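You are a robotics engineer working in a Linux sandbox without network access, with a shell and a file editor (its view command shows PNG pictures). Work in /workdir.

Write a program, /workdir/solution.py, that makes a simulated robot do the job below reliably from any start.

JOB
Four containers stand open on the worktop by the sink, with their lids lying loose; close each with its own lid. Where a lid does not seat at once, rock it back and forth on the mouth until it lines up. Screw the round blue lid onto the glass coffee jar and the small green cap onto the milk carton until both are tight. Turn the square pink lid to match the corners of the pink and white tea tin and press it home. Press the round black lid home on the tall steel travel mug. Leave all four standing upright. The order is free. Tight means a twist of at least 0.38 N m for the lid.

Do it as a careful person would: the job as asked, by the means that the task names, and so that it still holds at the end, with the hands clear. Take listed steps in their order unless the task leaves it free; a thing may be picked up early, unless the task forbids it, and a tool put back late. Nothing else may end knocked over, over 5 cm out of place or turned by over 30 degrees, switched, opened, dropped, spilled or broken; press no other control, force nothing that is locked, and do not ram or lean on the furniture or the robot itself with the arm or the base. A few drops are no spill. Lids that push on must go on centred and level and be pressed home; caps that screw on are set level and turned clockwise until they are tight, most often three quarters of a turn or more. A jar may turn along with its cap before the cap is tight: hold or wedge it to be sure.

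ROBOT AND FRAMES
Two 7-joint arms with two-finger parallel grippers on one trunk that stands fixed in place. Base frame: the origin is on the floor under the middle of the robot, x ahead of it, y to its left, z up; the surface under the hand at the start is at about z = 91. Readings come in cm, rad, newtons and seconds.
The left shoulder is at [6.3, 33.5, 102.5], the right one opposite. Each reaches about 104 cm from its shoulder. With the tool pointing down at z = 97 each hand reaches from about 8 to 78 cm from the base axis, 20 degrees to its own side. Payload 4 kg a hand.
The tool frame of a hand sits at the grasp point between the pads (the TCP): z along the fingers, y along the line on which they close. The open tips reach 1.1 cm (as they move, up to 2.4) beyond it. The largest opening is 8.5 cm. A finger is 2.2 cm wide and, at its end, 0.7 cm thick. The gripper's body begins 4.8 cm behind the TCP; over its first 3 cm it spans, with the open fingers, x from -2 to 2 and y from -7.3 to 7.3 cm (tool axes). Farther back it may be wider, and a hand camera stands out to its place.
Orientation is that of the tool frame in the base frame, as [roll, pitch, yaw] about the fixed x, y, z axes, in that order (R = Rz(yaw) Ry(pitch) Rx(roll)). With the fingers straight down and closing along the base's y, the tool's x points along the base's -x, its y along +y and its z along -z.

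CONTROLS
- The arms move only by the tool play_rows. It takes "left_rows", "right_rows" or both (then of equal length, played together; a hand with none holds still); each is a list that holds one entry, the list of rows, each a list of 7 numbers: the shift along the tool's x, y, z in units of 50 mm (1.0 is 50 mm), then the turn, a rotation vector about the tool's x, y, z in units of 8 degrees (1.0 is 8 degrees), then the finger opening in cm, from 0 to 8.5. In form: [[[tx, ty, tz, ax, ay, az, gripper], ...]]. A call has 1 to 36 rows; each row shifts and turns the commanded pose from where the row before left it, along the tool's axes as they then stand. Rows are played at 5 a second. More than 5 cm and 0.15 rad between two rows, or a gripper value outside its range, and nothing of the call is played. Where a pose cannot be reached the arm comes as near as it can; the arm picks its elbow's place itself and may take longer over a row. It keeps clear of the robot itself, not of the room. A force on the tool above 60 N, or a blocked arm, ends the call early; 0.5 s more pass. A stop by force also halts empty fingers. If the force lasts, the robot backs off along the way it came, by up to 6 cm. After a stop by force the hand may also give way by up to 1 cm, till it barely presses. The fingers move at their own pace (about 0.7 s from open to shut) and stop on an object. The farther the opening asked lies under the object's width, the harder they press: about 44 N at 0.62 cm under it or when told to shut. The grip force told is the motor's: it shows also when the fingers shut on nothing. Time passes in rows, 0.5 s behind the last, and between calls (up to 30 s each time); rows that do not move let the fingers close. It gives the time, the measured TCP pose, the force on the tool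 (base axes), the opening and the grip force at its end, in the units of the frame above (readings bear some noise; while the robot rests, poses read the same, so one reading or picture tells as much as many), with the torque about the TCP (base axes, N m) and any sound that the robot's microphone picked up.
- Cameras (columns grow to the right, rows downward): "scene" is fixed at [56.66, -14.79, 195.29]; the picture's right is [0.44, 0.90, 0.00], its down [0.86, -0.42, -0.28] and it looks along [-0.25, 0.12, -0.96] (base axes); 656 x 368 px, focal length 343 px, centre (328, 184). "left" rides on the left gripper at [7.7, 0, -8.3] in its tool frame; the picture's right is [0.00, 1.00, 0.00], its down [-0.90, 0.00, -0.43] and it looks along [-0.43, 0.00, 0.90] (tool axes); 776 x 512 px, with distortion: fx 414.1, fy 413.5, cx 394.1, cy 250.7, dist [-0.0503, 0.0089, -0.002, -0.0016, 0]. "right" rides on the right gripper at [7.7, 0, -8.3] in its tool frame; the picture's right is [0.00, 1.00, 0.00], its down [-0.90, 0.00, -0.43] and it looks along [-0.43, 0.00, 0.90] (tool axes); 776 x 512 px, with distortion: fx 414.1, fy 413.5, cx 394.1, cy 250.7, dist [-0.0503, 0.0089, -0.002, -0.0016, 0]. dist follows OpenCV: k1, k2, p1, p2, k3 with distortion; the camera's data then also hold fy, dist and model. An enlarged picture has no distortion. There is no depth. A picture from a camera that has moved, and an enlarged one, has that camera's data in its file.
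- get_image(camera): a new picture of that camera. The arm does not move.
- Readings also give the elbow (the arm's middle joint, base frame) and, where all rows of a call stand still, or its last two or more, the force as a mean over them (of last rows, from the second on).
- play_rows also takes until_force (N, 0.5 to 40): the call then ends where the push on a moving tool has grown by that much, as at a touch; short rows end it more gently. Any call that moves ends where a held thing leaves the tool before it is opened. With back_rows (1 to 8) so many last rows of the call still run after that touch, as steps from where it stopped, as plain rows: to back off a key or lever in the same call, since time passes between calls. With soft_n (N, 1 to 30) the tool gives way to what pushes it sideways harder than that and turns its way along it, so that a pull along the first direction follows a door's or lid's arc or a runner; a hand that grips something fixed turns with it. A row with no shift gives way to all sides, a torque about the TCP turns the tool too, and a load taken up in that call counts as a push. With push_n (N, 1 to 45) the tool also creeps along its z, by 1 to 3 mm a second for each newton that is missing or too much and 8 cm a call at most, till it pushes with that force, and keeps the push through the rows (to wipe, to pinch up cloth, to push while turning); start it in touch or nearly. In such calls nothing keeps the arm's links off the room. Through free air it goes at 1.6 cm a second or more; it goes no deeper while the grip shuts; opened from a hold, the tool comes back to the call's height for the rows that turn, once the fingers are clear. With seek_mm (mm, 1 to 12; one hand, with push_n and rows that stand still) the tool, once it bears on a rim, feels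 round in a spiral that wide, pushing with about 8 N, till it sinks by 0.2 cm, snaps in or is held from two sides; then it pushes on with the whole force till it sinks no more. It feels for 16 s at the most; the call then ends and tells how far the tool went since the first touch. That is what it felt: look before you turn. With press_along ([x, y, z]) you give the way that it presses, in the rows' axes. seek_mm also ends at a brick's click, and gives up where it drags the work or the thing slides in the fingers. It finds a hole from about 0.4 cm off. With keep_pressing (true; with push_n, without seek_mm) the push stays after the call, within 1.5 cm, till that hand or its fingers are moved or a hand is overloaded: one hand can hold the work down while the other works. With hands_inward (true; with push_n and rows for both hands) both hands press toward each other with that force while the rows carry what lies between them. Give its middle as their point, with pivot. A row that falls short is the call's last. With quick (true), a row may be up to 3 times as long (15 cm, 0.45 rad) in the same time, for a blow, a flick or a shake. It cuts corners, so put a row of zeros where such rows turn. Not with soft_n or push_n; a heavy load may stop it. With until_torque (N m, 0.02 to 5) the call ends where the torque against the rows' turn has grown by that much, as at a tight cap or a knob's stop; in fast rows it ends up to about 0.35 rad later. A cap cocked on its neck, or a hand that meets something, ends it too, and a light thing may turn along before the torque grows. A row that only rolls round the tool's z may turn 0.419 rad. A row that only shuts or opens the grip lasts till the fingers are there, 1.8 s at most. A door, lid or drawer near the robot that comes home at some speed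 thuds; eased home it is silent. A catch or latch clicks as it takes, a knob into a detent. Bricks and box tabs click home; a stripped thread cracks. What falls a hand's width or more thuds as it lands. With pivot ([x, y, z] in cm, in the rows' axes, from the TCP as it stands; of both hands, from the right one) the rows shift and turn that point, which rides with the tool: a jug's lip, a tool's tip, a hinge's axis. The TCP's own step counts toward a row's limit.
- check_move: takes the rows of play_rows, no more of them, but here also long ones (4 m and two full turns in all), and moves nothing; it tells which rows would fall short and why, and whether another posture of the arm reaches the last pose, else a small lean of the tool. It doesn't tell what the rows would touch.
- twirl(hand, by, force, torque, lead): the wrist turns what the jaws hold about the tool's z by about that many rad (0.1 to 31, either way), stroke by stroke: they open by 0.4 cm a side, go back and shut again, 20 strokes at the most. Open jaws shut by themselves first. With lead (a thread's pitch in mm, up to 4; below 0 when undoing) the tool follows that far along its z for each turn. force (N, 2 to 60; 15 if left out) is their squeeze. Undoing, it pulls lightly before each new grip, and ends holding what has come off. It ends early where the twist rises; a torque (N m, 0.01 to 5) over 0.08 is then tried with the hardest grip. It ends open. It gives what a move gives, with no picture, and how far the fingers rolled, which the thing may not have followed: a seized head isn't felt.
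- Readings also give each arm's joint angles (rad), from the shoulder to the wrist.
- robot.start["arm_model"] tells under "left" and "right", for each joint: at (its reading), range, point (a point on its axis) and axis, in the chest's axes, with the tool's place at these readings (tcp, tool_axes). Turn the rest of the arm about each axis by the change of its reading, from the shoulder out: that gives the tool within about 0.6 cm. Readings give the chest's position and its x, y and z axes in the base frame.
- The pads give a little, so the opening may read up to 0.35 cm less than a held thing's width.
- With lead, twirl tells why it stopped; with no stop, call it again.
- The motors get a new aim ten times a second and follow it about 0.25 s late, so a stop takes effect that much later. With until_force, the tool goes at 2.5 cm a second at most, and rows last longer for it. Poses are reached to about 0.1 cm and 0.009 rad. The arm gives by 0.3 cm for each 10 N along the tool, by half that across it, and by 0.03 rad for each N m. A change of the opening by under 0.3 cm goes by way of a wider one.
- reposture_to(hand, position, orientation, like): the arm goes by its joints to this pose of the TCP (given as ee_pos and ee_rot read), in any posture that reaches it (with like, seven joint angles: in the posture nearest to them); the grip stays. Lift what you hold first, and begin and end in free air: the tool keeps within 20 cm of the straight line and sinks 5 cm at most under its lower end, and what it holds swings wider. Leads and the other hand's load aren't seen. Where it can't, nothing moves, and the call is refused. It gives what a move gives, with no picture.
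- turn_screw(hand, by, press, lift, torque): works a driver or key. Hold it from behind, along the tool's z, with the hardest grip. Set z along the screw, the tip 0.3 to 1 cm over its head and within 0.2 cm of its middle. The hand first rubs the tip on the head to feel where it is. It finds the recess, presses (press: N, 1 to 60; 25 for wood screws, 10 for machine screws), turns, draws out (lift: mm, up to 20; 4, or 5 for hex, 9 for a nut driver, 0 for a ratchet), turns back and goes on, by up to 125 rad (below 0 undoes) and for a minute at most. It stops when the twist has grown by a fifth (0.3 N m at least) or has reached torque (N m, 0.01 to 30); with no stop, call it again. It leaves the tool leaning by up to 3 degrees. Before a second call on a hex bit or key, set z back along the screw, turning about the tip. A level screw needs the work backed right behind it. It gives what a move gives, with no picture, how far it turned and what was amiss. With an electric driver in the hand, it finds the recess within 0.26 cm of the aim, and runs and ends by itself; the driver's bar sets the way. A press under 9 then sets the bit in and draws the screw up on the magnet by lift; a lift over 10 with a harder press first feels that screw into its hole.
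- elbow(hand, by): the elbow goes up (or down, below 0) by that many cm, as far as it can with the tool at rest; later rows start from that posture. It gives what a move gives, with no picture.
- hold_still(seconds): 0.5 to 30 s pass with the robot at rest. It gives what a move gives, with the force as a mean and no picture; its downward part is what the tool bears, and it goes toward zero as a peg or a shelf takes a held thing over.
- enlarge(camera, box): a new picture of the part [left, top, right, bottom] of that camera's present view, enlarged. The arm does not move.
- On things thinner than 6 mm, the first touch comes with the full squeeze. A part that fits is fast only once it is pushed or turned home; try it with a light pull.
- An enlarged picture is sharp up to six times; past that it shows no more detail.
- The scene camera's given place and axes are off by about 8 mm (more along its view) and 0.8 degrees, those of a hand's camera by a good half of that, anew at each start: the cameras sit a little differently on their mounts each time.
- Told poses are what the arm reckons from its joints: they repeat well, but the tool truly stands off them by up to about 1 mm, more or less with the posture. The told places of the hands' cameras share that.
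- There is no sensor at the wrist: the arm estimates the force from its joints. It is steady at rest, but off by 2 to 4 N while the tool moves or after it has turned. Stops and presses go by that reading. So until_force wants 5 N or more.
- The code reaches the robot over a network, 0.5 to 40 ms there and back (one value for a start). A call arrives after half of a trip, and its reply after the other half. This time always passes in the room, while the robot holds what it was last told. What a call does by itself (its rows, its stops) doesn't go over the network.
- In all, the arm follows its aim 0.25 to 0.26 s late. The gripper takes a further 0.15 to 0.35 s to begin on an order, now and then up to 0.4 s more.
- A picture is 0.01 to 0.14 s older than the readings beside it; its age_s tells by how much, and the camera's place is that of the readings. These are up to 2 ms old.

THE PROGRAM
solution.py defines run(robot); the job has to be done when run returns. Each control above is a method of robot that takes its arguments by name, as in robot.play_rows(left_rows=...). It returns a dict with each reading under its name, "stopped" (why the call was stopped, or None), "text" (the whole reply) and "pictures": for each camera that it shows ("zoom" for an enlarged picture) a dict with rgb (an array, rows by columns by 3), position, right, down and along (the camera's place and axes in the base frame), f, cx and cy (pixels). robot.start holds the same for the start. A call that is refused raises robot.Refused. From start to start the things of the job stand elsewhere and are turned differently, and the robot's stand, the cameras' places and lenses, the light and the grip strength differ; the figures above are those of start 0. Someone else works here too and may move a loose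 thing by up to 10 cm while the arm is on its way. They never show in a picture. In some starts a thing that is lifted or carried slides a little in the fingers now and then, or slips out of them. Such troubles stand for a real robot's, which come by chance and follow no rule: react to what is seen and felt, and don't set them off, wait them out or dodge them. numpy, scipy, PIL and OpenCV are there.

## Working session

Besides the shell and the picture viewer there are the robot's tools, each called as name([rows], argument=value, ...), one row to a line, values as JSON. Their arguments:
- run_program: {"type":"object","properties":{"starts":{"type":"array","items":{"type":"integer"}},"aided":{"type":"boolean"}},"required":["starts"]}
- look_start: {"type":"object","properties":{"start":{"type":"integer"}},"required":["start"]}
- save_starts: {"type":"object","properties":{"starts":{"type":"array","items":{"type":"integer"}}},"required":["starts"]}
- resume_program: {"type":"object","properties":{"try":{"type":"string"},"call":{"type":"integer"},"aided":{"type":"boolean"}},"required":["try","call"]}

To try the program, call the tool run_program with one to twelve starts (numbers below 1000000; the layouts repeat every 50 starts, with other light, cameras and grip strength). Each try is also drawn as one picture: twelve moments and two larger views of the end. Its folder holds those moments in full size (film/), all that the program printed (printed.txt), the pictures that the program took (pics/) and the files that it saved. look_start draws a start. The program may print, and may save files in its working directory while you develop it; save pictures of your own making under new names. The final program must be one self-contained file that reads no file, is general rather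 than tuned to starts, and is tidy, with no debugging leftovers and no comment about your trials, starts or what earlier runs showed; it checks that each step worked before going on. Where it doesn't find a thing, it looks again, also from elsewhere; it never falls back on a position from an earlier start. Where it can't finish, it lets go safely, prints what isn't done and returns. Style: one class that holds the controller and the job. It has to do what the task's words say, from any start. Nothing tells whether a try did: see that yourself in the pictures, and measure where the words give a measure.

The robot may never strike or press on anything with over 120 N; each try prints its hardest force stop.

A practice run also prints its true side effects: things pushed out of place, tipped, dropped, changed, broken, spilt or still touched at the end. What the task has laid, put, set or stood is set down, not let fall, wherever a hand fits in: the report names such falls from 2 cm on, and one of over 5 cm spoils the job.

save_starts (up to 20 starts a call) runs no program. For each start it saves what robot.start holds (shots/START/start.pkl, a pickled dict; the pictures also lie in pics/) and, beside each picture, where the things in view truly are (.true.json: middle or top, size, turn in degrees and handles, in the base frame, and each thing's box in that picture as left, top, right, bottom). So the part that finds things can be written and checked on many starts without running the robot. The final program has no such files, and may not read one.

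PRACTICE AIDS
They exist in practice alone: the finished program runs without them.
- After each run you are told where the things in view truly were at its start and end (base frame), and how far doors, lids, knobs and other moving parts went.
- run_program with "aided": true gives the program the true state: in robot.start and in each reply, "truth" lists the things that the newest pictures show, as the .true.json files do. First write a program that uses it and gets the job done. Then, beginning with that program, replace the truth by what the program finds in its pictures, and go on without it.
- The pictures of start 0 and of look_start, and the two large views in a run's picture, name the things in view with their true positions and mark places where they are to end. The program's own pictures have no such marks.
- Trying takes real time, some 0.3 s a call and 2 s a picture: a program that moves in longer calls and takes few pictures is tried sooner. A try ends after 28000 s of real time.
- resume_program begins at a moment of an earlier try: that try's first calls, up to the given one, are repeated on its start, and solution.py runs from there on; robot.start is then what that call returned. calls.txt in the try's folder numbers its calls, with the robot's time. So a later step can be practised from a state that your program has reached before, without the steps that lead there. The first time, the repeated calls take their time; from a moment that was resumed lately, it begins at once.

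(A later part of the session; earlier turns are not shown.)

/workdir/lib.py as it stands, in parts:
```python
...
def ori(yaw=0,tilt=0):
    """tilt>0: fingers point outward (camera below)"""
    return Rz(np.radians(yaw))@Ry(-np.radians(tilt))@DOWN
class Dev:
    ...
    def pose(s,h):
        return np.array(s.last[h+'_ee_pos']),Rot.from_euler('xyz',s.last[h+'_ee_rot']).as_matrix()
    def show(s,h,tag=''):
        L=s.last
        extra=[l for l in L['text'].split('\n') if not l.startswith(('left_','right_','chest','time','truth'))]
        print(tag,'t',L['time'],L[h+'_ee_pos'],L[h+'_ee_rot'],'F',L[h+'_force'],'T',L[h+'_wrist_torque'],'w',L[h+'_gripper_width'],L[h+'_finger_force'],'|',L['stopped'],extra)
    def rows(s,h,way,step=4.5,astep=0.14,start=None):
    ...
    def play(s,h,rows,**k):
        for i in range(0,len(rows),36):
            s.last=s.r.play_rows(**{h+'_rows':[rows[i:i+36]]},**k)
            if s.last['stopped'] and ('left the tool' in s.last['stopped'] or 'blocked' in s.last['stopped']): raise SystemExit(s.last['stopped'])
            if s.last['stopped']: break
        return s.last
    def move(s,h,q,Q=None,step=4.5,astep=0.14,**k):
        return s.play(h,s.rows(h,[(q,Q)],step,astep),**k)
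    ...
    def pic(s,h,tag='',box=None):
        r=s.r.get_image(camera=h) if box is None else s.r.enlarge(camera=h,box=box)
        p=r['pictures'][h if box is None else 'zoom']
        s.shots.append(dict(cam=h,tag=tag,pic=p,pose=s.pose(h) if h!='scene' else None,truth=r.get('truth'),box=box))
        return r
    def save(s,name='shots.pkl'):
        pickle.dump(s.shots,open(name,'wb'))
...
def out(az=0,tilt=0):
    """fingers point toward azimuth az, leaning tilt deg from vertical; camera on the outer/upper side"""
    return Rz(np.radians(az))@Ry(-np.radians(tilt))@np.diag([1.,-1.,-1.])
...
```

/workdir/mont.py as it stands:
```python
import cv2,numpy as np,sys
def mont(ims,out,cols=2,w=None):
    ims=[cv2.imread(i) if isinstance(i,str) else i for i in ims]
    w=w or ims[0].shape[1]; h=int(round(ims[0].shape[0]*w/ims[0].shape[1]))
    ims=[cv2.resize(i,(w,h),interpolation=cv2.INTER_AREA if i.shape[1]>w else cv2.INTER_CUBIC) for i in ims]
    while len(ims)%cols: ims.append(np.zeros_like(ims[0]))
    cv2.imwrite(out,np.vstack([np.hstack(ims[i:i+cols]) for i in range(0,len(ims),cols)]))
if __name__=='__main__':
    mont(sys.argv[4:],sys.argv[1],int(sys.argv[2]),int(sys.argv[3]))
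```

```bash
cd /workdir
cat > solution.py <<'EOF'
import sys,os
sys.path.insert(0,'/workdir')
from lib import *
def run(robot):
    sys.stdout=open('log.txt','w',buffering=1)
    d=Dev(robot)
    for h in('left','right'):
        d.shots.append(dict(cam=h,tag='start',pic=robot.start['pictures'][h],pose=d.pose(h),truth=robot.start['truth'],box=None))
    for h,s in(('left',1),('right',-1)):
        k=s*np.sign(d.last[h+'_joint angles'][6])
        d.play(h,d.rows(h,[([32,s*36,122],ori(k*80)),([30,s*45,122],out(0,10))])); d.show(h)
    for h,s in(('left',1),('right',-1)):
        for p,az,t in [([48,s*14-3,138],0,35),([52,s*22-3,133],-s*75,45),([62,s*4-3,130],-s*20,35)]:
            d.move(h,p,out(az,t)); d.show(h); print(d.last[h+'_joint angles'])
            d.pic(h,'survey')
        d.move(h,[30,s*45,122],out(0,10))
    d.save()
EOF
```

```text
(no output)
```

run_program(starts=[100,101,102,103,105,106,108,109,110,119], aided=true)

```text
start 100: the program ran to its end; ended at 33 s after 16 calls; force stops 0; side effects: none; picture: runs/012_start100/film.png
truly, at the start (base frame, cm): coffee jar middle [38.0, 4.4, 99.1], turned 65.0 degrees; tea tin middle [58.0, -27.3, 96.6], turned -4.0 degrees; long life milk carton middle [50.8, -14.5, 101.1], turned 93.0 degrees; travel mug middle [53.8, 5.3, 98.6], turned 71.0 degrees; lid middle [28.0, -14.0, 92.3], turned 90.0 degrees; lid middle [30.0, -28.0, 91.9], turned 90.0 degrees; lid middle [28.0, 0.0, 91.5], turned 90.0 degrees; lid middle [28.0, 16.0, 92.5], turned 90.0 degrees; washing-up liquid pump middle [66.7, -29.2, 109.4], slid to -0.0 (shut 0.0, open 1.3); lid middle [72.0, -9.2, 112.0], turned 90.0 degrees; water bottle middle [72.0, -9.2, 101.6], turned 90.0 degrees; top left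 service counter drawer middle [42.5, -1.6, 78.7], slid to 0.0 (shut 0.0, open 47.5)
truly, at the end (base frame, cm): coffee jar middle [38.0, 4.4, 99.1], turned 65.0 degrees; tea tin middle [58.0, -27.3, 96.6], turned -4.0 degrees; long life milk carton middle [50.8, -14.5, 101.1], turned 93.0 degrees; travel mug middle [53.8, 5.3, 98.6], turned 71.0 degrees; lid middle [30.0, -28.0, 91.9], turned 90.0 degrees; lid middle [28.0, 16.0, 92.5], turned 90.0 degrees; washing-up liquid pump middle [66.7, -29.2, 109.4], slid to -0.0 (shut 0.0, open 1.3); lid middle [28.0, -14.0, 92.3], turned 90.0 degrees
truly, parts that move: washing-up liquid pump slides from 0 (shut) to 13 (open) mm: -0 at the start, -0 to -0 on the way, -0 at the end; top left service counter drawer slides from 0 (shut) to 475 (open) mm: 0 at the start, 0 to 0 on the way, 0 at the end

start 101: the program ran to its end; ended at 34 s after 16 calls; force stops 0; side effects: none; picture: runs/012_start101/film.png
truly, at the start (base frame, cm): coffee jar middle [58.2, -14.0, 99.1], turned -150.0 degrees; tea tin middle [66.6, -29.8, 96.6], turned -22.0 degrees; long life milk carton middle [55.0, -1.7, 101.1], turned -78.0 degrees; travel mug middle [75.1, 22.8, 98.6], turned -33.0 degrees; lid middle [38.0, 21.0, 92.5], turned 90.0 degrees; lid middle [38.0, -9.0, 92.3], turned 90.0 degrees; lid middle [40.0, -23.0, 91.9], turned 90.0 degrees; lid middle [38.0, 5.0, 91.5], turned 90.0 degrees
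truly, at the end (base frame, cm): coffee jar middle [58.2, -14.0, 99.1], turned -150.0 degrees; tea tin middle [66.6, -29.8, 96.6], turned -22.0 degrees; long life milk carton middle [55.0, -1.7, 101.1], turned -78.0 degrees; travel mug middle [75.1, 22.8, 98.6], turned -33.0 degrees; lid middle [40.0, -23.0, 91.9], turned 90.0 degrees; lid middle [38.0, 21.0, 92.5], turned 90.0 degrees
truly, parts that move: washing-up liquid pump slides from 0 (shut) to 13 (open) mm: -0 at the start, -0 to -0 on the way, -0 at the end

start 102: the program ran to its end; ended at 35 s after 16 calls; force stops 0; side effects: none; picture: runs/012_start102/film.png
truly, at the start (base frame, cm): coffee jar middle [52.2, -19.3, 99.1], turned 179.0 degrees; tea tin middle [70.6, -18.1, 96.6], turned 104.0 degrees; long life milk carton middle [60.0, 3.4, 101.1], turned 80.0 degrees; travel mug middle [51.3, 22.2, 98.6], turned 58.0 degrees; lid middle [38.0, -14.0, 92.3], turned 90.0 degrees; lid middle [38.0, 16.0, 92.5], turned 90.0 degrees; lid middle [40.0, -28.0, 91.9], turned 90.0 degrees; lid middle [38.0, 0.0, 91.5], turned 90.0 degrees
truly, at the end (base frame, cm): coffee jar middle [52.2, -19.3, 99.1], turned 179.0 degrees; tea tin middle [70.6, -18.1, 96.6], turned 104.0 degrees; long life milk carton middle [60.0, 3.4, 101.1], turned 80.0 degrees; travel mug middle [51.3, 22.2, 98.6], turned 58.0 degrees; lid middle [40.0, -28.0, 91.9], turned 90.0 degrees; lid middle [38.0, 16.0, 92.5], turned 90.0 degrees; lid middle [38.0, -14.0, 92.3], turned 90.0 degrees
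truly, parts that move: washing-up liquid pump slides from 0 (shut) to 13 (open) mm: -0 at the start, -0 to -0 on the way, -0 at the end

start 103: the program ran to its end; ended at 34 s after 16 calls; force stops 0; side effects: none; picture: runs/012_start103/film.png
truly, at the start (base frame, cm): coffee jar middle [58.0, -12.5, 99.1], turned 43.0 degrees; tea tin middle [66.1, -24.7, 96.6], turned -25.0 degrees; long life milk carton middle [69.3, 8.8, 101.1], turned -120.0 degrees; travel mug middle [51.5, 23.3, 98.6], turned 39.0 degrees; lid middle [38.0, 21.0, 92.5], turned 90.0 degrees; lid middle [38.0, 5.0, 91.5], turned 90.0 degrees; lid middle [38.0, -9.0, 92.3], turned 90.0 degrees; lid middle [40.0, -23.0, 91.9], turned 90.0 degrees
truly, at the end (base frame, cm): coffee jar middle [58.0, -12.5, 99.1], turned 43.0 degrees; tea tin middle [66.1, -24.7, 96.6], turned -25.0 degrees; long life milk carton middle [69.3, 8.8, 101.1], turned -120.0 degrees; travel mug middle [51.5, 23.3, 98.6], turned 39.0 degrees; lid middle [40.0, -23.0, 91.9], turned 90.0 degrees; lid middle [38.0, 21.0, 92.5], turned 90.0 degrees
truly, parts that move: washing-up liquid pump slides from 0 (shut) to 13 (open) mm: -0 at the start, -0 to -0 on the way, -0 at the end

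start 105: the program ran to its end; ended at 32 s after 16 calls; force stops 0; side effects: none; picture: runs/012_start105/film.png
truly, at the start (base frame, cm): coffee jar middle [40.2, -7.8, 99.1], turned 79.0 degrees; tea tin middle [39.2, -22.7, 96.6], turned 88.0 degrees; long life milk carton middle [57.1, 18.6, 101.1], turned -110.0 degrees; travel mug middle [46.4, 5.0, 98.6], turned -142.0 degrees; lid middle [30.0, -18.0, 91.9], turned 90.0 degrees; lid middle [28.0, 10.0, 91.5], turned 90.0 degrees; lid middle [28.0, -4.0, 92.3], turned 90.0 degrees; lid middle [28.0, 26.0, 92.5], turned 90.0 degrees; washing-up liquid pump middle [66.7, -24.4, 109.4], slid to -0.0 (shut 0.0, open 1.3); lid middle [72.0, -4.4, 112.0], turned 90.0 degrees; washing-up liquid middle [67.8, -24.4, 98.6], turned 90.0 degrees; top left service counter drawer middle [42.5, 8.4, 78.7], slid to 0.0 (shut 0.0, open 47.5); water bottle middle [72.0, -4.4, 101.6], turned 90.0 degrees
truly, at the end (base frame, cm): coffee jar middle [40.2, -7.8, 99.1], turned 79.0 degrees; tea tin middle [39.2, -22.7, 96.6], turned 88.0 degrees; long life milk carton middle [57.1, 18.6, 101.1], turned -110.0 degrees; travel mug middle [46.4, 5.0, 98.6], turned -142.0 degrees; lid middle [28.0, 26.0, 92.5], turned 90.0 degrees; tap spout middle [65.0, -56.1, 118.2], turned to 0.0 degrees (shut 0.0, open 60.0); lid middle [30.0, -18.0, 91.9], turned 90.0 degrees; washing-up liquid pump middle [66.7, -24.4, 109.4], slid to -0.0 (shut 0.0, open 1.3)
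truly, parts that move: washing-up liquid pump slides from 0 (shut) to 13 (open) mm: -0 at the start, -0 to -0 on the way, -0 at the end; top left service counter drawer slides from 0 (shut) to 475 (open) mm: 0 at the start, 0 to 0 on the way, 0 at the end; tap spout turns from 0 (shut) to 60 (open) degrees: 0 at the start, 0 to 0 on the way, 0 at the end

start 106: the program ran to its end; ended at 34 s after 16 calls; force stops 0; side effects: none; picture: runs/012_start106/film.png
truly, at the start (base frame, cm): coffee jar middle [62.3, -22.3, 99.1], turned -135.0 degrees; tea tin middle [62.1, -34.3, 96.6], turned 112.0 degrees; long life milk carton middle [47.1, 1.3, 101.1], turned 150.0 degrees; travel mug middle [61.3, 8.6, 98.6], turned -151.0 degrees; lid middle [33.0, -14.0, 92.3], turned 90.0 degrees; lid middle [33.0, 16.0, 92.5], turned 90.0 degrees; lid middle [35.0, -28.0, 91.9], turned 90.0 degrees; lid middle [33.0, 0.0, 91.5], turned 90.0 degrees; washing-up liquid pump middle [71.7, -32.5, 109.4], slid to -0.0 (shut 0.0, open 1.3)
truly, at the end (base frame, cm): coffee jar middle [62.3, -22.3, 99.1], turned -135.0 degrees; tea tin middle [62.1, -34.3, 96.6], turned 112.0 degrees; long life milk carton middle [47.1, 1.3, 101.1], turned 150.0 degrees; travel mug middle [61.3, 8.6, 98.6], turned -151.0 degrees; lid middle [35.0, -28.0, 91.9], turned 90.0 degrees; lid middle [33.0, 16.0, 92.5], turned 90.0 degrees; lid middle [33.0, -14.0, 92.3], turned 90.0 degrees
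truly, parts that move: washing-up liquid pump slides from 0 (shut) to 13 (open) mm: -0 at the start, -0 to -0 on the way, -0 at the end

start 108: the program ran to its end; ended at 34 s after 16 calls; force stops 0; side effects: none; picture: runs/012_start108/film.png
truly, at the start (base frame, cm): coffee jar middle [50.4, -15.6, 99.1], turned -9.0 degrees; tea tin middle [66.4, -26.2, 96.6], turned -51.0 degrees; long life milk carton middle [77.3, 0.0, 101.1], turned -59.0 degrees; travel mug middle [59.8, 7.7, 98.6], turned -93.0 degrees; lid middle [38.0, -14.0, 92.3], turned 90.0 degrees; lid middle [38.0, 16.0, 92.5], turned 90.0 degrees; lid middle [40.0, -28.0, 91.9], turned 90.0 degrees; lid middle [38.0, 0.0, 91.5], turned 90.0 degrees
truly, at the end (base frame, cm): coffee jar middle [50.4, -15.6, 99.1], turned -9.0 degrees; tea tin middle [66.4, -26.2, 96.6], turned -51.0 degrees; long life milk carton middle [77.3, 0.0, 101.1], turned -59.0 degrees; travel mug middle [59.8, 7.7, 98.6], turned -93.0 degrees; lid middle [40.0, -28.0, 91.9], turned 90.0 degrees; lid middle [38.0, 16.0, 92.5], turned 90.0 degrees; lid middle [38.0, -14.0, 92.3], turned 90.0 degrees
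truly, parts that move: washing-up liquid pump slides from 0 (shut) to 13 (open) mm: -0 at the start, -0 to -0 on the way, -0 at the end

start 109: the program ran to its end; ended at 33 s after 16 calls; force stops 0; side effects: none; picture: runs/012_start109/film.png
truly, at the start (base frame, cm): coffee jar middle [49.1, -9.2, 99.1], turned -141.0 degrees; tea tin middle [53.0, -34.7, 96.6], turned 111.0 degrees; long life milk carton middle [49.4, 5.0, 101.1], turned -126.0 degrees; travel mug middle [46.5, 21.1, 98.6], turned 138.0 degrees; lid middle [28.0, -14.0, 92.3], turned 90.0 degrees; washing-up liquid pump middle [61.7, -25.0, 109.4], slid to -0.0 (shut 0.0, open 1.3); lid middle [30.0, -28.0, 91.9], turned 90.0 degrees; lid middle [28.0, 16.0, 92.5], turned 90.0 degrees; lid middle [67.0, -5.0, 112.0], turned 90.0 degrees; lid middle [28.0, 0.0, 91.5], turned 90.0 degrees; washing-up liquid middle [62.8, -25.0, 98.6], turned 90.0 degrees; water bottle middle [67.0, -5.0, 101.6], turned 90.0 degrees; sponge middle [67.0, -16.0, 92.6]
truly, at the end (base frame, cm): coffee jar middle [49.1, -9.2, 99.1], turned -141.0 degrees; tea tin middle [53.0, -34.7, 96.6], turned 111.0 degrees; long life milk carton middle [49.4, 5.0, 101.1], turned -126.0 degrees; travel mug middle [46.5, 21.1, 98.6], turned 138.0 degrees; lid middle [30.0, -28.0, 91.9], turned 90.0 degrees; washing-up liquid pump middle [61.7, -25.0, 109.4], slid to -0.0 (shut 0.0, open 1.3); tap spout middle [65.0, -66.0, 118.2], turned to 0.0 degrees (shut 0.0, open 60.0); lid middle [28.0, 16.0, 92.5], turned 90.0 degrees; lid middle [28.0, -14.0, 92.3], turned 90.0 degrees
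truly, parts that move: washing-up liquid pump slides from 0 (shut) to 13 (open) mm: -0 at the start, -0 to -0 on the way, -0 at the end; tap spout turns from 0 (shut) to 60 (open) degrees: 0 at the start, 0 to 0 on the way, 0 at the end

start 110: the program ran to its end; ended at 36 s after 16 calls; force stops 0; side effects: none; picture: runs/012_start110/film.png
truly, at the start (base frame, cm): coffee jar middle [72.1, -0.3, 99.1], turned -155.0 degrees; tea tin middle [66.2, -34.6, 96.6], turned -63.0 degrees; long life milk carton middle [66.5, -16.3, 101.1], turned -5.0 degrees; travel mug middle [53.8, 1.0, 98.6], turned 80.0 degrees; lid middle [38.0, 16.0, 92.5], turned 90.0 degrees; lid middle [38.0, -14.0, 92.3], turned 90.0 degrees; lid middle [40.0, -28.0, 91.9], turned 90.0 degrees; lid middle [38.0, 0.0, 91.5], turned 90.0 degrees
truly, at the end (base frame, cm): coffee jar middle [72.1, -0.3, 99.1], turned -155.0 degrees; tea tin middle [66.2, -34.6, 96.6], turned -63.0 degrees; long life milk carton middle [66.5, -16.3, 101.1], turned -5.0 degrees; travel mug middle [53.8, 1.0, 98.6], turned 80.0 degrees; lid middle [40.0, -28.0, 91.9], turned 90.0 degrees; lid middle [38.0, 16.0, 92.5], turned 90.0 degrees; lid middle [38.0, -14.0, 92.3], turned 90.0 degrees
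truly, parts that move: washing-up liquid pump slides from 0 (shut) to 13 (open) mm: -0 at the start, -0 to -0 on the way, -0 at the end

start 119: the program ran to its end; ended at 34 s after 16 calls; force stops 0; side effects: none; picture: runs/012_start119/film.png
truly, at the start (base frame, cm): coffee jar middle [65.9, -1.1, 99.1], turned -178.0 degrees; tea tin middle [55.0, -23.6, 96.6], turned 53.0 degrees; long life milk carton middle [77.2, 25.7, 101.1], turned 112.0 degrees; travel mug middle [64.5, 25.7, 98.6], turned -101.0 degrees; lid middle [38.0, -9.0, 92.3], turned 90.0 degrees; lid middle [38.0, 21.0, 92.5], turned 90.0 degrees; lid middle [40.0, -23.0, 91.9], turned 90.0 degrees; lid middle [38.0, 5.0, 91.5], turned 90.0 degrees
truly, at the end (base frame, cm): coffee jar middle [65.9, -1.1, 99.1], turned -178.0 degrees; tea tin middle [55.0, -23.6, 96.6], turned 53.0 degrees; long life milk carton middle [77.2, 25.7, 101.1], turned 112.0 degrees; travel mug middle [64.5, 25.7, 98.6], turned -101.0 degrees; lid middle [40.0, -23.0, 91.9], turned 90.0 degrees; lid middle [38.0, 21.0, 92.5], turned 90.0 degrees
truly, parts that move: washing-up liquid pump slides from 0 (shut) to 13 (open) mm: -0 at the start, -0 to -0 on the way, -0 at the end
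```

```bash
cd /workdir && ls && cat lib.py && cat kin.py && cat vis.py && cat solution.py
```

```text
__pycache__
kin.py
last.sh
lib.py
mont.py
pics
runs
shots
solution.py
start0
tmp
vis.py
import numpy as np, pickle, os
from scipy.spatial.transform import Rotation as Rot
DOWN=np.diag([-1.,1.,-1.])
def Rz(a): return Rot.from_euler('z',a).as_matrix()
def Ry(a): return Rot.from_euler('y',a).as_matrix()
def Rx(a): return Rot.from_euler('x',a).as_matrix()
def ori(yaw=0,tilt=0):
    """tilt>0: fingers point outward (camera below)"""
    return Rz(np.radians(yaw))@Ry(-np.radians(tilt))@DOWN
class Dev:
    def __init__(s,robot):
        s.r=robot; s.last=robot.start; s.grip={h:min(8.5,robot.start[h+'_gripper_width']) for h in('left','right')}; s.shots=[]
    def pose(s,h):
        return np.array(s.last[h+'_ee_pos']),Rot.from_euler('xyz',s.last[h+'_ee_rot']).as_matrix()
    def show(s,h,tag=''):
        L=s.last
        extra=[l for l in L['text'].split('\n') if not l.startswith(('left_','right_','chest','time','truth'))]
        print(tag,'t',L['time'],L[h+'_ee_pos'],L[h+'_ee_rot'],'F',L[h+'_force'],'T',L[h+'_wrist_torque'],'w',L[h+'_gripper_width'],L[h+'_finger_force'],'|',L['stopped'],extra)
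    def rows(s,h,way,step=4.5,astep=0.14,start=None):
        p,R=start or s.pose(h); out=[]
        for q,Q in way:
            q=np.array(q,float); Q=R if Q is None else Q
            rv=Rot.from_matrix(R.T@Q).as_rotvec()
            n=max(1,int(np.ceil(max(np.linalg.norm(q-p)/step,np.linalg.norm(rv)/astep))))
            d=(q-p)/n
            for i in range(n):
                out.append([*map(float,R.T@d/5),*map(float,rv/n/np.radians(8)),float(s.grip[h])])
                R=R@Rot.from_rotvec(rv/n).as_matrix()
            p=q
        return out
    def play(s,h,rows,**k):
        for i in range(0,len(rows),36):
            s.last=s.r.play_rows(**{h+'_rows':[rows[i:i+36]]},**k)
            if s.last['stopped'] and ('left the tool' in s.last['stopped'] or 'blocked' in s.last['stopped']): raise SystemExit(s.last['stopped'])
            if s.last['stopped']: break
        return s.last
    def move(s,h,q,Q=None,step=4.5,astep=0.14,**k):
        return s.play(h,s.rows(h,[(q,Q)],step,astep),**k)
    def setgrip(s,h,w,n=1,**k):
        s.grip[h]=w
        return s.play(h,[[0,0,0,0,0,0,w]]*n,**k)
    def pic(s,h,tag='',box=None):
        r=s.r.get_image(camera=h) if box is None else s.r.enlarge(camera=h,box=box)
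        p=r['pictures'][h if box is None else 'zoom']
        s.shots.append(dict(cam=h,tag=tag,pic=p,pose=s.pose(h) if h!='scene' else None,truth=r.get('truth'),box=box))
        return r
    def save(s,name='shots.pkl'):
        pickle.dump(s.shots,open(name,'wb'))
def things(truth):
    out={}
    if isinstance(truth,dict): truth=truth.get('things',truth)
    for t in truth:
        n=t['name']; sz=t.get('size')
        if n=='lid':
            k={(8.2,1.8):'pink',(6.6,2.6):'blue',(8.2,3.0):'black',(2.7,1.1):'green'}.get((sz[0],sz[2]))
        else: k={'coffee jar':'jar','tea tin':'tin','long life milk carton':'carton','travel mug':'mug'}.get(n)
        if k: out[k]=t
    return out
def tip(w): return 1.1+np.sqrt(5.715**2-(w/2-0.54)**2)-4.35
def camof(d,h):
    p,R=d.pose(h)
    return p+R@[7.7,0,-8.3], R@np.array([[0,1,0],[-0.9025,0,-0.4307],[-0.4307,0,0.9025]]).T
def zoom(d,h,X,half,tag=''):
    c,C=camof(d,h); v=C.T@(np.array(X)-c); u=394+414*v[0]/v[2]; w=251+414*v[1]/v[2]; r=half*414/v[2]
    return d.pic(h,tag,box=[int(max(0,u-1.5*r)),int(max(0,w-r)),int(min(776,u+1.5*r)),int(min(512,w+r))])
def tr(r,*names):
    for t in r['truth']:
        if any(n in t['name'] for n in names): print('     ',t)
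SZ={'pink':(8.2,1.8),'blue':(6.6,2.6),'black':(8.2,3.0),'green':(2.7,1.1)}
def st(d,*names):
    T=things(d.last['truth'])
    return ' '.join(f"{n}:{T[n]['centre']} y{T[n]['yaw']} t{T[n]['tilt']} z{T[n]['foot_top_z']}" if n in T else n+':-' for n in names)
def line(d,h,tag,*names):
    L=d.last
    extra=[l[:150] for l in L['text'].split('\n') if not l.startswith(('left_','right_','chest','time','truth','left joints','right joints'))]
    print(tag,L['time'],L[h+'_ee_pos'],L[h+'_ee_rot'],'F',L[h+'_force'],'T',L[h+'_wrist_torque'],'w',L[h+'_gripper_width'],L[h+'_finger_force'],st(d,*names),extra)
def out(az=0,tilt=0):
    """fingers point toward azimuth az, leaning tilt deg from vertical; camera on the outer/upper side"""
    return Rz(np.radians(az))@Ry(-np.radians(tilt))@np.diag([1.,-1.,-1.])
def goto(d,h,q,Q,step=4.5):
    d.move(h,q,Q,step=step)
    for i in range(2):
        p,R=d.pose(h)
        if np.linalg.norm(p-q)<0.06: break
        d.move(h,q,Q)
def grasp(c,az,tilt,w,clear):
    R=out(az,tilt); t=np.radians(tilt)
    a=np.array([-0.77*np.clip(tilt/30,-1,1),0,tip(w)])
    p=np.array(c,float)-R@a
    p[2]=c[2]+clear+tip(w)*np.cos(t)+1.1*abs(np.sin(t))
    return p,R
def arc(d,h,c,deg,dz=0,stepdeg=4,**k):
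    p,R=d.pose(h); n=int(np.ceil(abs(deg)/stepdeg)); c=np.array([c[0],c[1],0])
    way=[(c+Rz(-np.radians(deg)*s)@(p-c)+[0,0,dz*s],Rz(-np.radians(deg)*s)@R) for s in np.arange(1,n+1)/n]
    return d.play(h,d.rows(h,way)+[[0]*6+[d.grip[h]]]*2,**k)
import numpy as np
from scipy.spatial.transform import Rotation as Rot
def fk(m,q):
    q=np.atleast_2d(q); N=len(q)
    R=np.tile(np.eye(3),(N,1,1)); t=np.tile([0,0,102.48],(N,1)); P=[];A=[]
    for i in range(7):
        a=np.array(m['axis'][i]);a/=np.linalg.norm(a);p=np.array(m['point'][i])
        P.append(R@p+t);A.append(R@a)
        R=R@Rot.from_rotvec((q[:,i]-m['at'][i])[:,None]*a).as_matrix()
        t=P[-1]-R@p
    return R@m['tcp']+t,R@np.array(m['tool_axes']).T,np.stack(P,1),np.stack(A,1)
def step(m,q,p,R,w=None,it=4,bias=0,q0=None):
    w=np.ones(7) if w is None else np.array(w)
    for i in range(it):
        x,X,P,A=fk(m,q)
        J=np.concatenate([np.cross(A,x[:,None]-P)/30,A],2).transpose(0,2,1)*w
        e=np.concatenate([(p-x)/30,Rot.from_matrix(R@X.transpose(0,2,1)).as_rotvec()],1)
        n=bias*(q0-q) if bias else 0*q
        e=e-(J@n[...,None])[...,0]
        q=q+n+w*(J.transpose(0,2,1)@np.linalg.solve(J@J.transpose(0,2,1)+1e-4*np.eye(6),e[...,None]))[...,0]
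        q=np.clip(q,*np.array(m['range']).T)
    return q
import numpy as np,cv2,pickle
def KD(p):
    return np.array([[p['f'],0,p['cx']],[0,p.get('fy',p['f']),p['cy']],[0,0,1.]]),np.array(p.get('dist',np.zeros(5)),float)
def axes(p): return np.array([p['right'],p['down'],p['along']]).T
def ray(p,uv):
    K,D=KD(p); n=cv2.undistortPoints(np.array(uv,float).reshape(-1,1,2),K,D).reshape(-1,2)
    return np.c_[n,np.ones(len(n))]@axes(p).T
def hit(p,uv,ax,val):
    r=ray(p,uv); o=np.array(p['position']); return o+r*((val-o[ax])/r[:,ax])[:,None]
def proj(p,X):
    K,D=KD(p); v=(np.reshape(X,(-1,3))-p['position'])@axes(p)
    return cv2.projectPoints(v,np.zeros(3),np.zeros(3),K,D)[0].reshape(*np.shape(X)[:-1],2)
def ortho(p,o,eu,ev,ur,vr,s=20,grid=1):
    u=np.arange(ur[0],ur[1],1/s); v=np.arange(vr[1],vr[0],-1/s)
    X=np.array(o)+u[None,:,None]*np.array(eu)+v[:,None,None]*np.array(ev)
    m=proj(p,X).astype(np.float32)
    im=cv2.remap(p['rgb'][...,::-1].copy(),m[...,0],m[...,1],cv2.INTER_CUBIC)
    im=(255*(im/255.)**0.6).astype(np.uint8)
    for a in np.arange(np.ceil(ur[0]/grid)*grid,ur[1],grid):
        for b in np.arange(np.ceil(vr[0]/grid)*grid,vr[1],grid):
            cv2.circle(im,(int(round((a-ur[0])*s)),int(round((vr[1]-b)*s))),2 if (a%(5*grid)==0 and b%(5*grid)==0) else 1,(0,0,255) if (a==0 or b==0) else (0,255,255) if (a%(5*grid)==0 or b%(5*grid)==0) else (0,255,0),-1)
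    return im
import sys,os
sys.path.insert(0,'/workdir')
from lib import *
def run(robot):
    sys.stdout=open('log.txt','w',buffering=1)
    d=Dev(robot)
    for h in('left','right'):
        d.shots.append(dict(cam=h,tag='start',pic=robot.start['pictures'][h],pose=d.pose(h),truth=robot.start['truth'],box=None))
    for h,s in(('left',1),('right',-1)):
        k=s*np.sign(d.last[h+'_joint angles'][6])
        d.play(h,d.rows(h,[([32,s*36,122],ori(k*80)),([30,s*45,122],out(0,10))])); d.show(h)
    for h,s in(('left',1),('right',-1)):
        for p,az,t in [([48,s*14-3,138],0,35),([52,s*22-3,133],-s*75,45),([62,s*4-3,130],-s*20,35)]:
            d.move(h,p,out(az,t)); d.show(h); print(d.last[h+'_joint angles'])
            d.pic(h,'survey')
        d.move(h,[30,s*45,122],out(0,10))
    d.save()
```

```bash
cd /workdir && ls runs && for d in runs/012_start*; do echo $d; grep -c "out of reach" $d/log.txt; done; cat runs/012_start100/log.txt | head -40; ls runs/012_start100 runs/012_start100/pics
```

```text
002_start0
003_start0
004_start0
005_start0
006_start50
007_start50
008_start50
009_start50
010_start50
011_start57
012_start100
012_start101
012_start102
012_start103
012_start105
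012_start106
012_start108
012_start109
012_start110
012_start119
runs/012_start100
0
runs/012_start101
0
runs/012_start102
0
runs/012_start103
0
runs/012_start105
0
runs/012_start106
0
runs/012_start108
0
runs/012_start109
0
runs/012_start110
0
runs/012_start119
0
 t 5.2 [30.0, 45.09, 121.95] [-3.141, -0.176, 0.005] F [-0.8, 3.8, 0.9] T [-0.68, -0.2, 0.16] w 8.52 0.1 | None ["left joints allow a turn about the tool's z of: [3.491, -3.665]"]
 t 10.5 [30.04, -45.01, 121.94] [-3.135, -0.173, -0.004] F [-1.0, 2.7, 5.2] T [0.35, 0.16, -0.44] w 8.52 0.2 | None ["right joints allow a turn about the tool's z of: [3.491, -3.665]"]
 t 13.7 [48.0, 11.03, 138.04] [3.137, -0.607, 0.0] F [0.8, 4.4, -1.3] T [-0.58, -0.05, -0.29] w 8.52 0.1 | None ["left joints allow a turn about the tool's z of: [3.665, -2.443]"]
[0.443, 0.225, -0.49, 0.684, 0.581, 1.791, -0.632]
 t 17.1 [51.99, 18.85, 133.09] [-3.136, -0.782, -1.313] F [-0.9, 4.0, 1.2] T [-0.38, 0.01, 0.01] w 8.52 0.1 | None ["left joints allow a turn about the tool's z of: [2.094, -4.189]"]
[-0.555, 0.354, -0.709, 0.866, -0.499, 1.681, 1.086]
 t 19.1 [62.02, 1.05, 130.03] [3.14, -0.609, -0.353] F [-1.1, 6.4, 0.9] T [-0.88, 0.0, -0.36] w 8.52 0.0 | None ["left joints allow a turn about the tool's z of: [3.316, -2.967]"]
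[0.581, 0.496, 0.01, 0.545, 0.12, 1.504, -0.192]
 t 24.7 [48.03, -16.84, 137.83] [3.135, -0.607, 0.003] F [-0.2, 2.2, 5.9] T [0.55, 0.36, -0.58] w 8.52 0.1 | None ["right joints allow a turn about the tool's z of: [2.618, -3.491]"]
[0.597, 0.099, 0.014, 0.826, 0.326, 1.688, -0.457]
 t 27.5 [52.04, -25.05, 133.09] [3.131, -0.786, 1.319] F [1.4, 2.1, 3.9] T [0.03, 0.14, -0.19] w 8.52 0.0 | None ["right joints allow a turn about the tool's z of: [4.363, -1.745]"]
[-0.12, 0.33, 0.363, 0.838, -0.984, 1.962, 1.37]
 t 29.4 [61.99, -7.12, 129.93] [-3.14, -0.607, 0.338] F [0.3, 1.7, 5.6] T [0.51, 0.52, -0.53] w 8.52 0.1 | None ["right joints allow a turn about the tool's z of: [3.316, -3.142]"]
[0.845, 0.431, 0.84, 0.745, -0.426, 1.464, 0.094]
runs/012_start100:
calls.txt
film
film.png
log.txt
pics
printed.txt
shots.pkl
solution.py

runs/012_start100/pics:
000_left.json
000_left.png
000_right.json
000_right.png
000_scene.json
000_scene.png
006_left.json
006_left.png
009_left.json
009_left.png
011_left.json
011_left.png
015_right.json
015_right.png
018_right.json
018_right.png
020_right.json
020_right.png
```

```bash
cd /workdir && d=runs/012_start101/pics && python mont.py tmp/a.png 3 640 $d/000_scene.png $d/000_left.png $d/000_right.png $d/006_left.png $d/009_left.png $d/011_left.png $d/015_right.png $d/018_right.png $d/020_right.png; ls $d; d=runs/012_start106/pics && python mont.py tmp/b.png 3 640 $d/*.png
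```

```text
000_left.json
000_left.png
000_right.json
000_right.png
000_scene.json
000_scene.png
006_left.json
006_left.png
009_left.json
009_left.png
011_left.json
011_left.png
015_right.json
015_right.png
018_right.json
018_right.png
020_right.json
020_right.png
```

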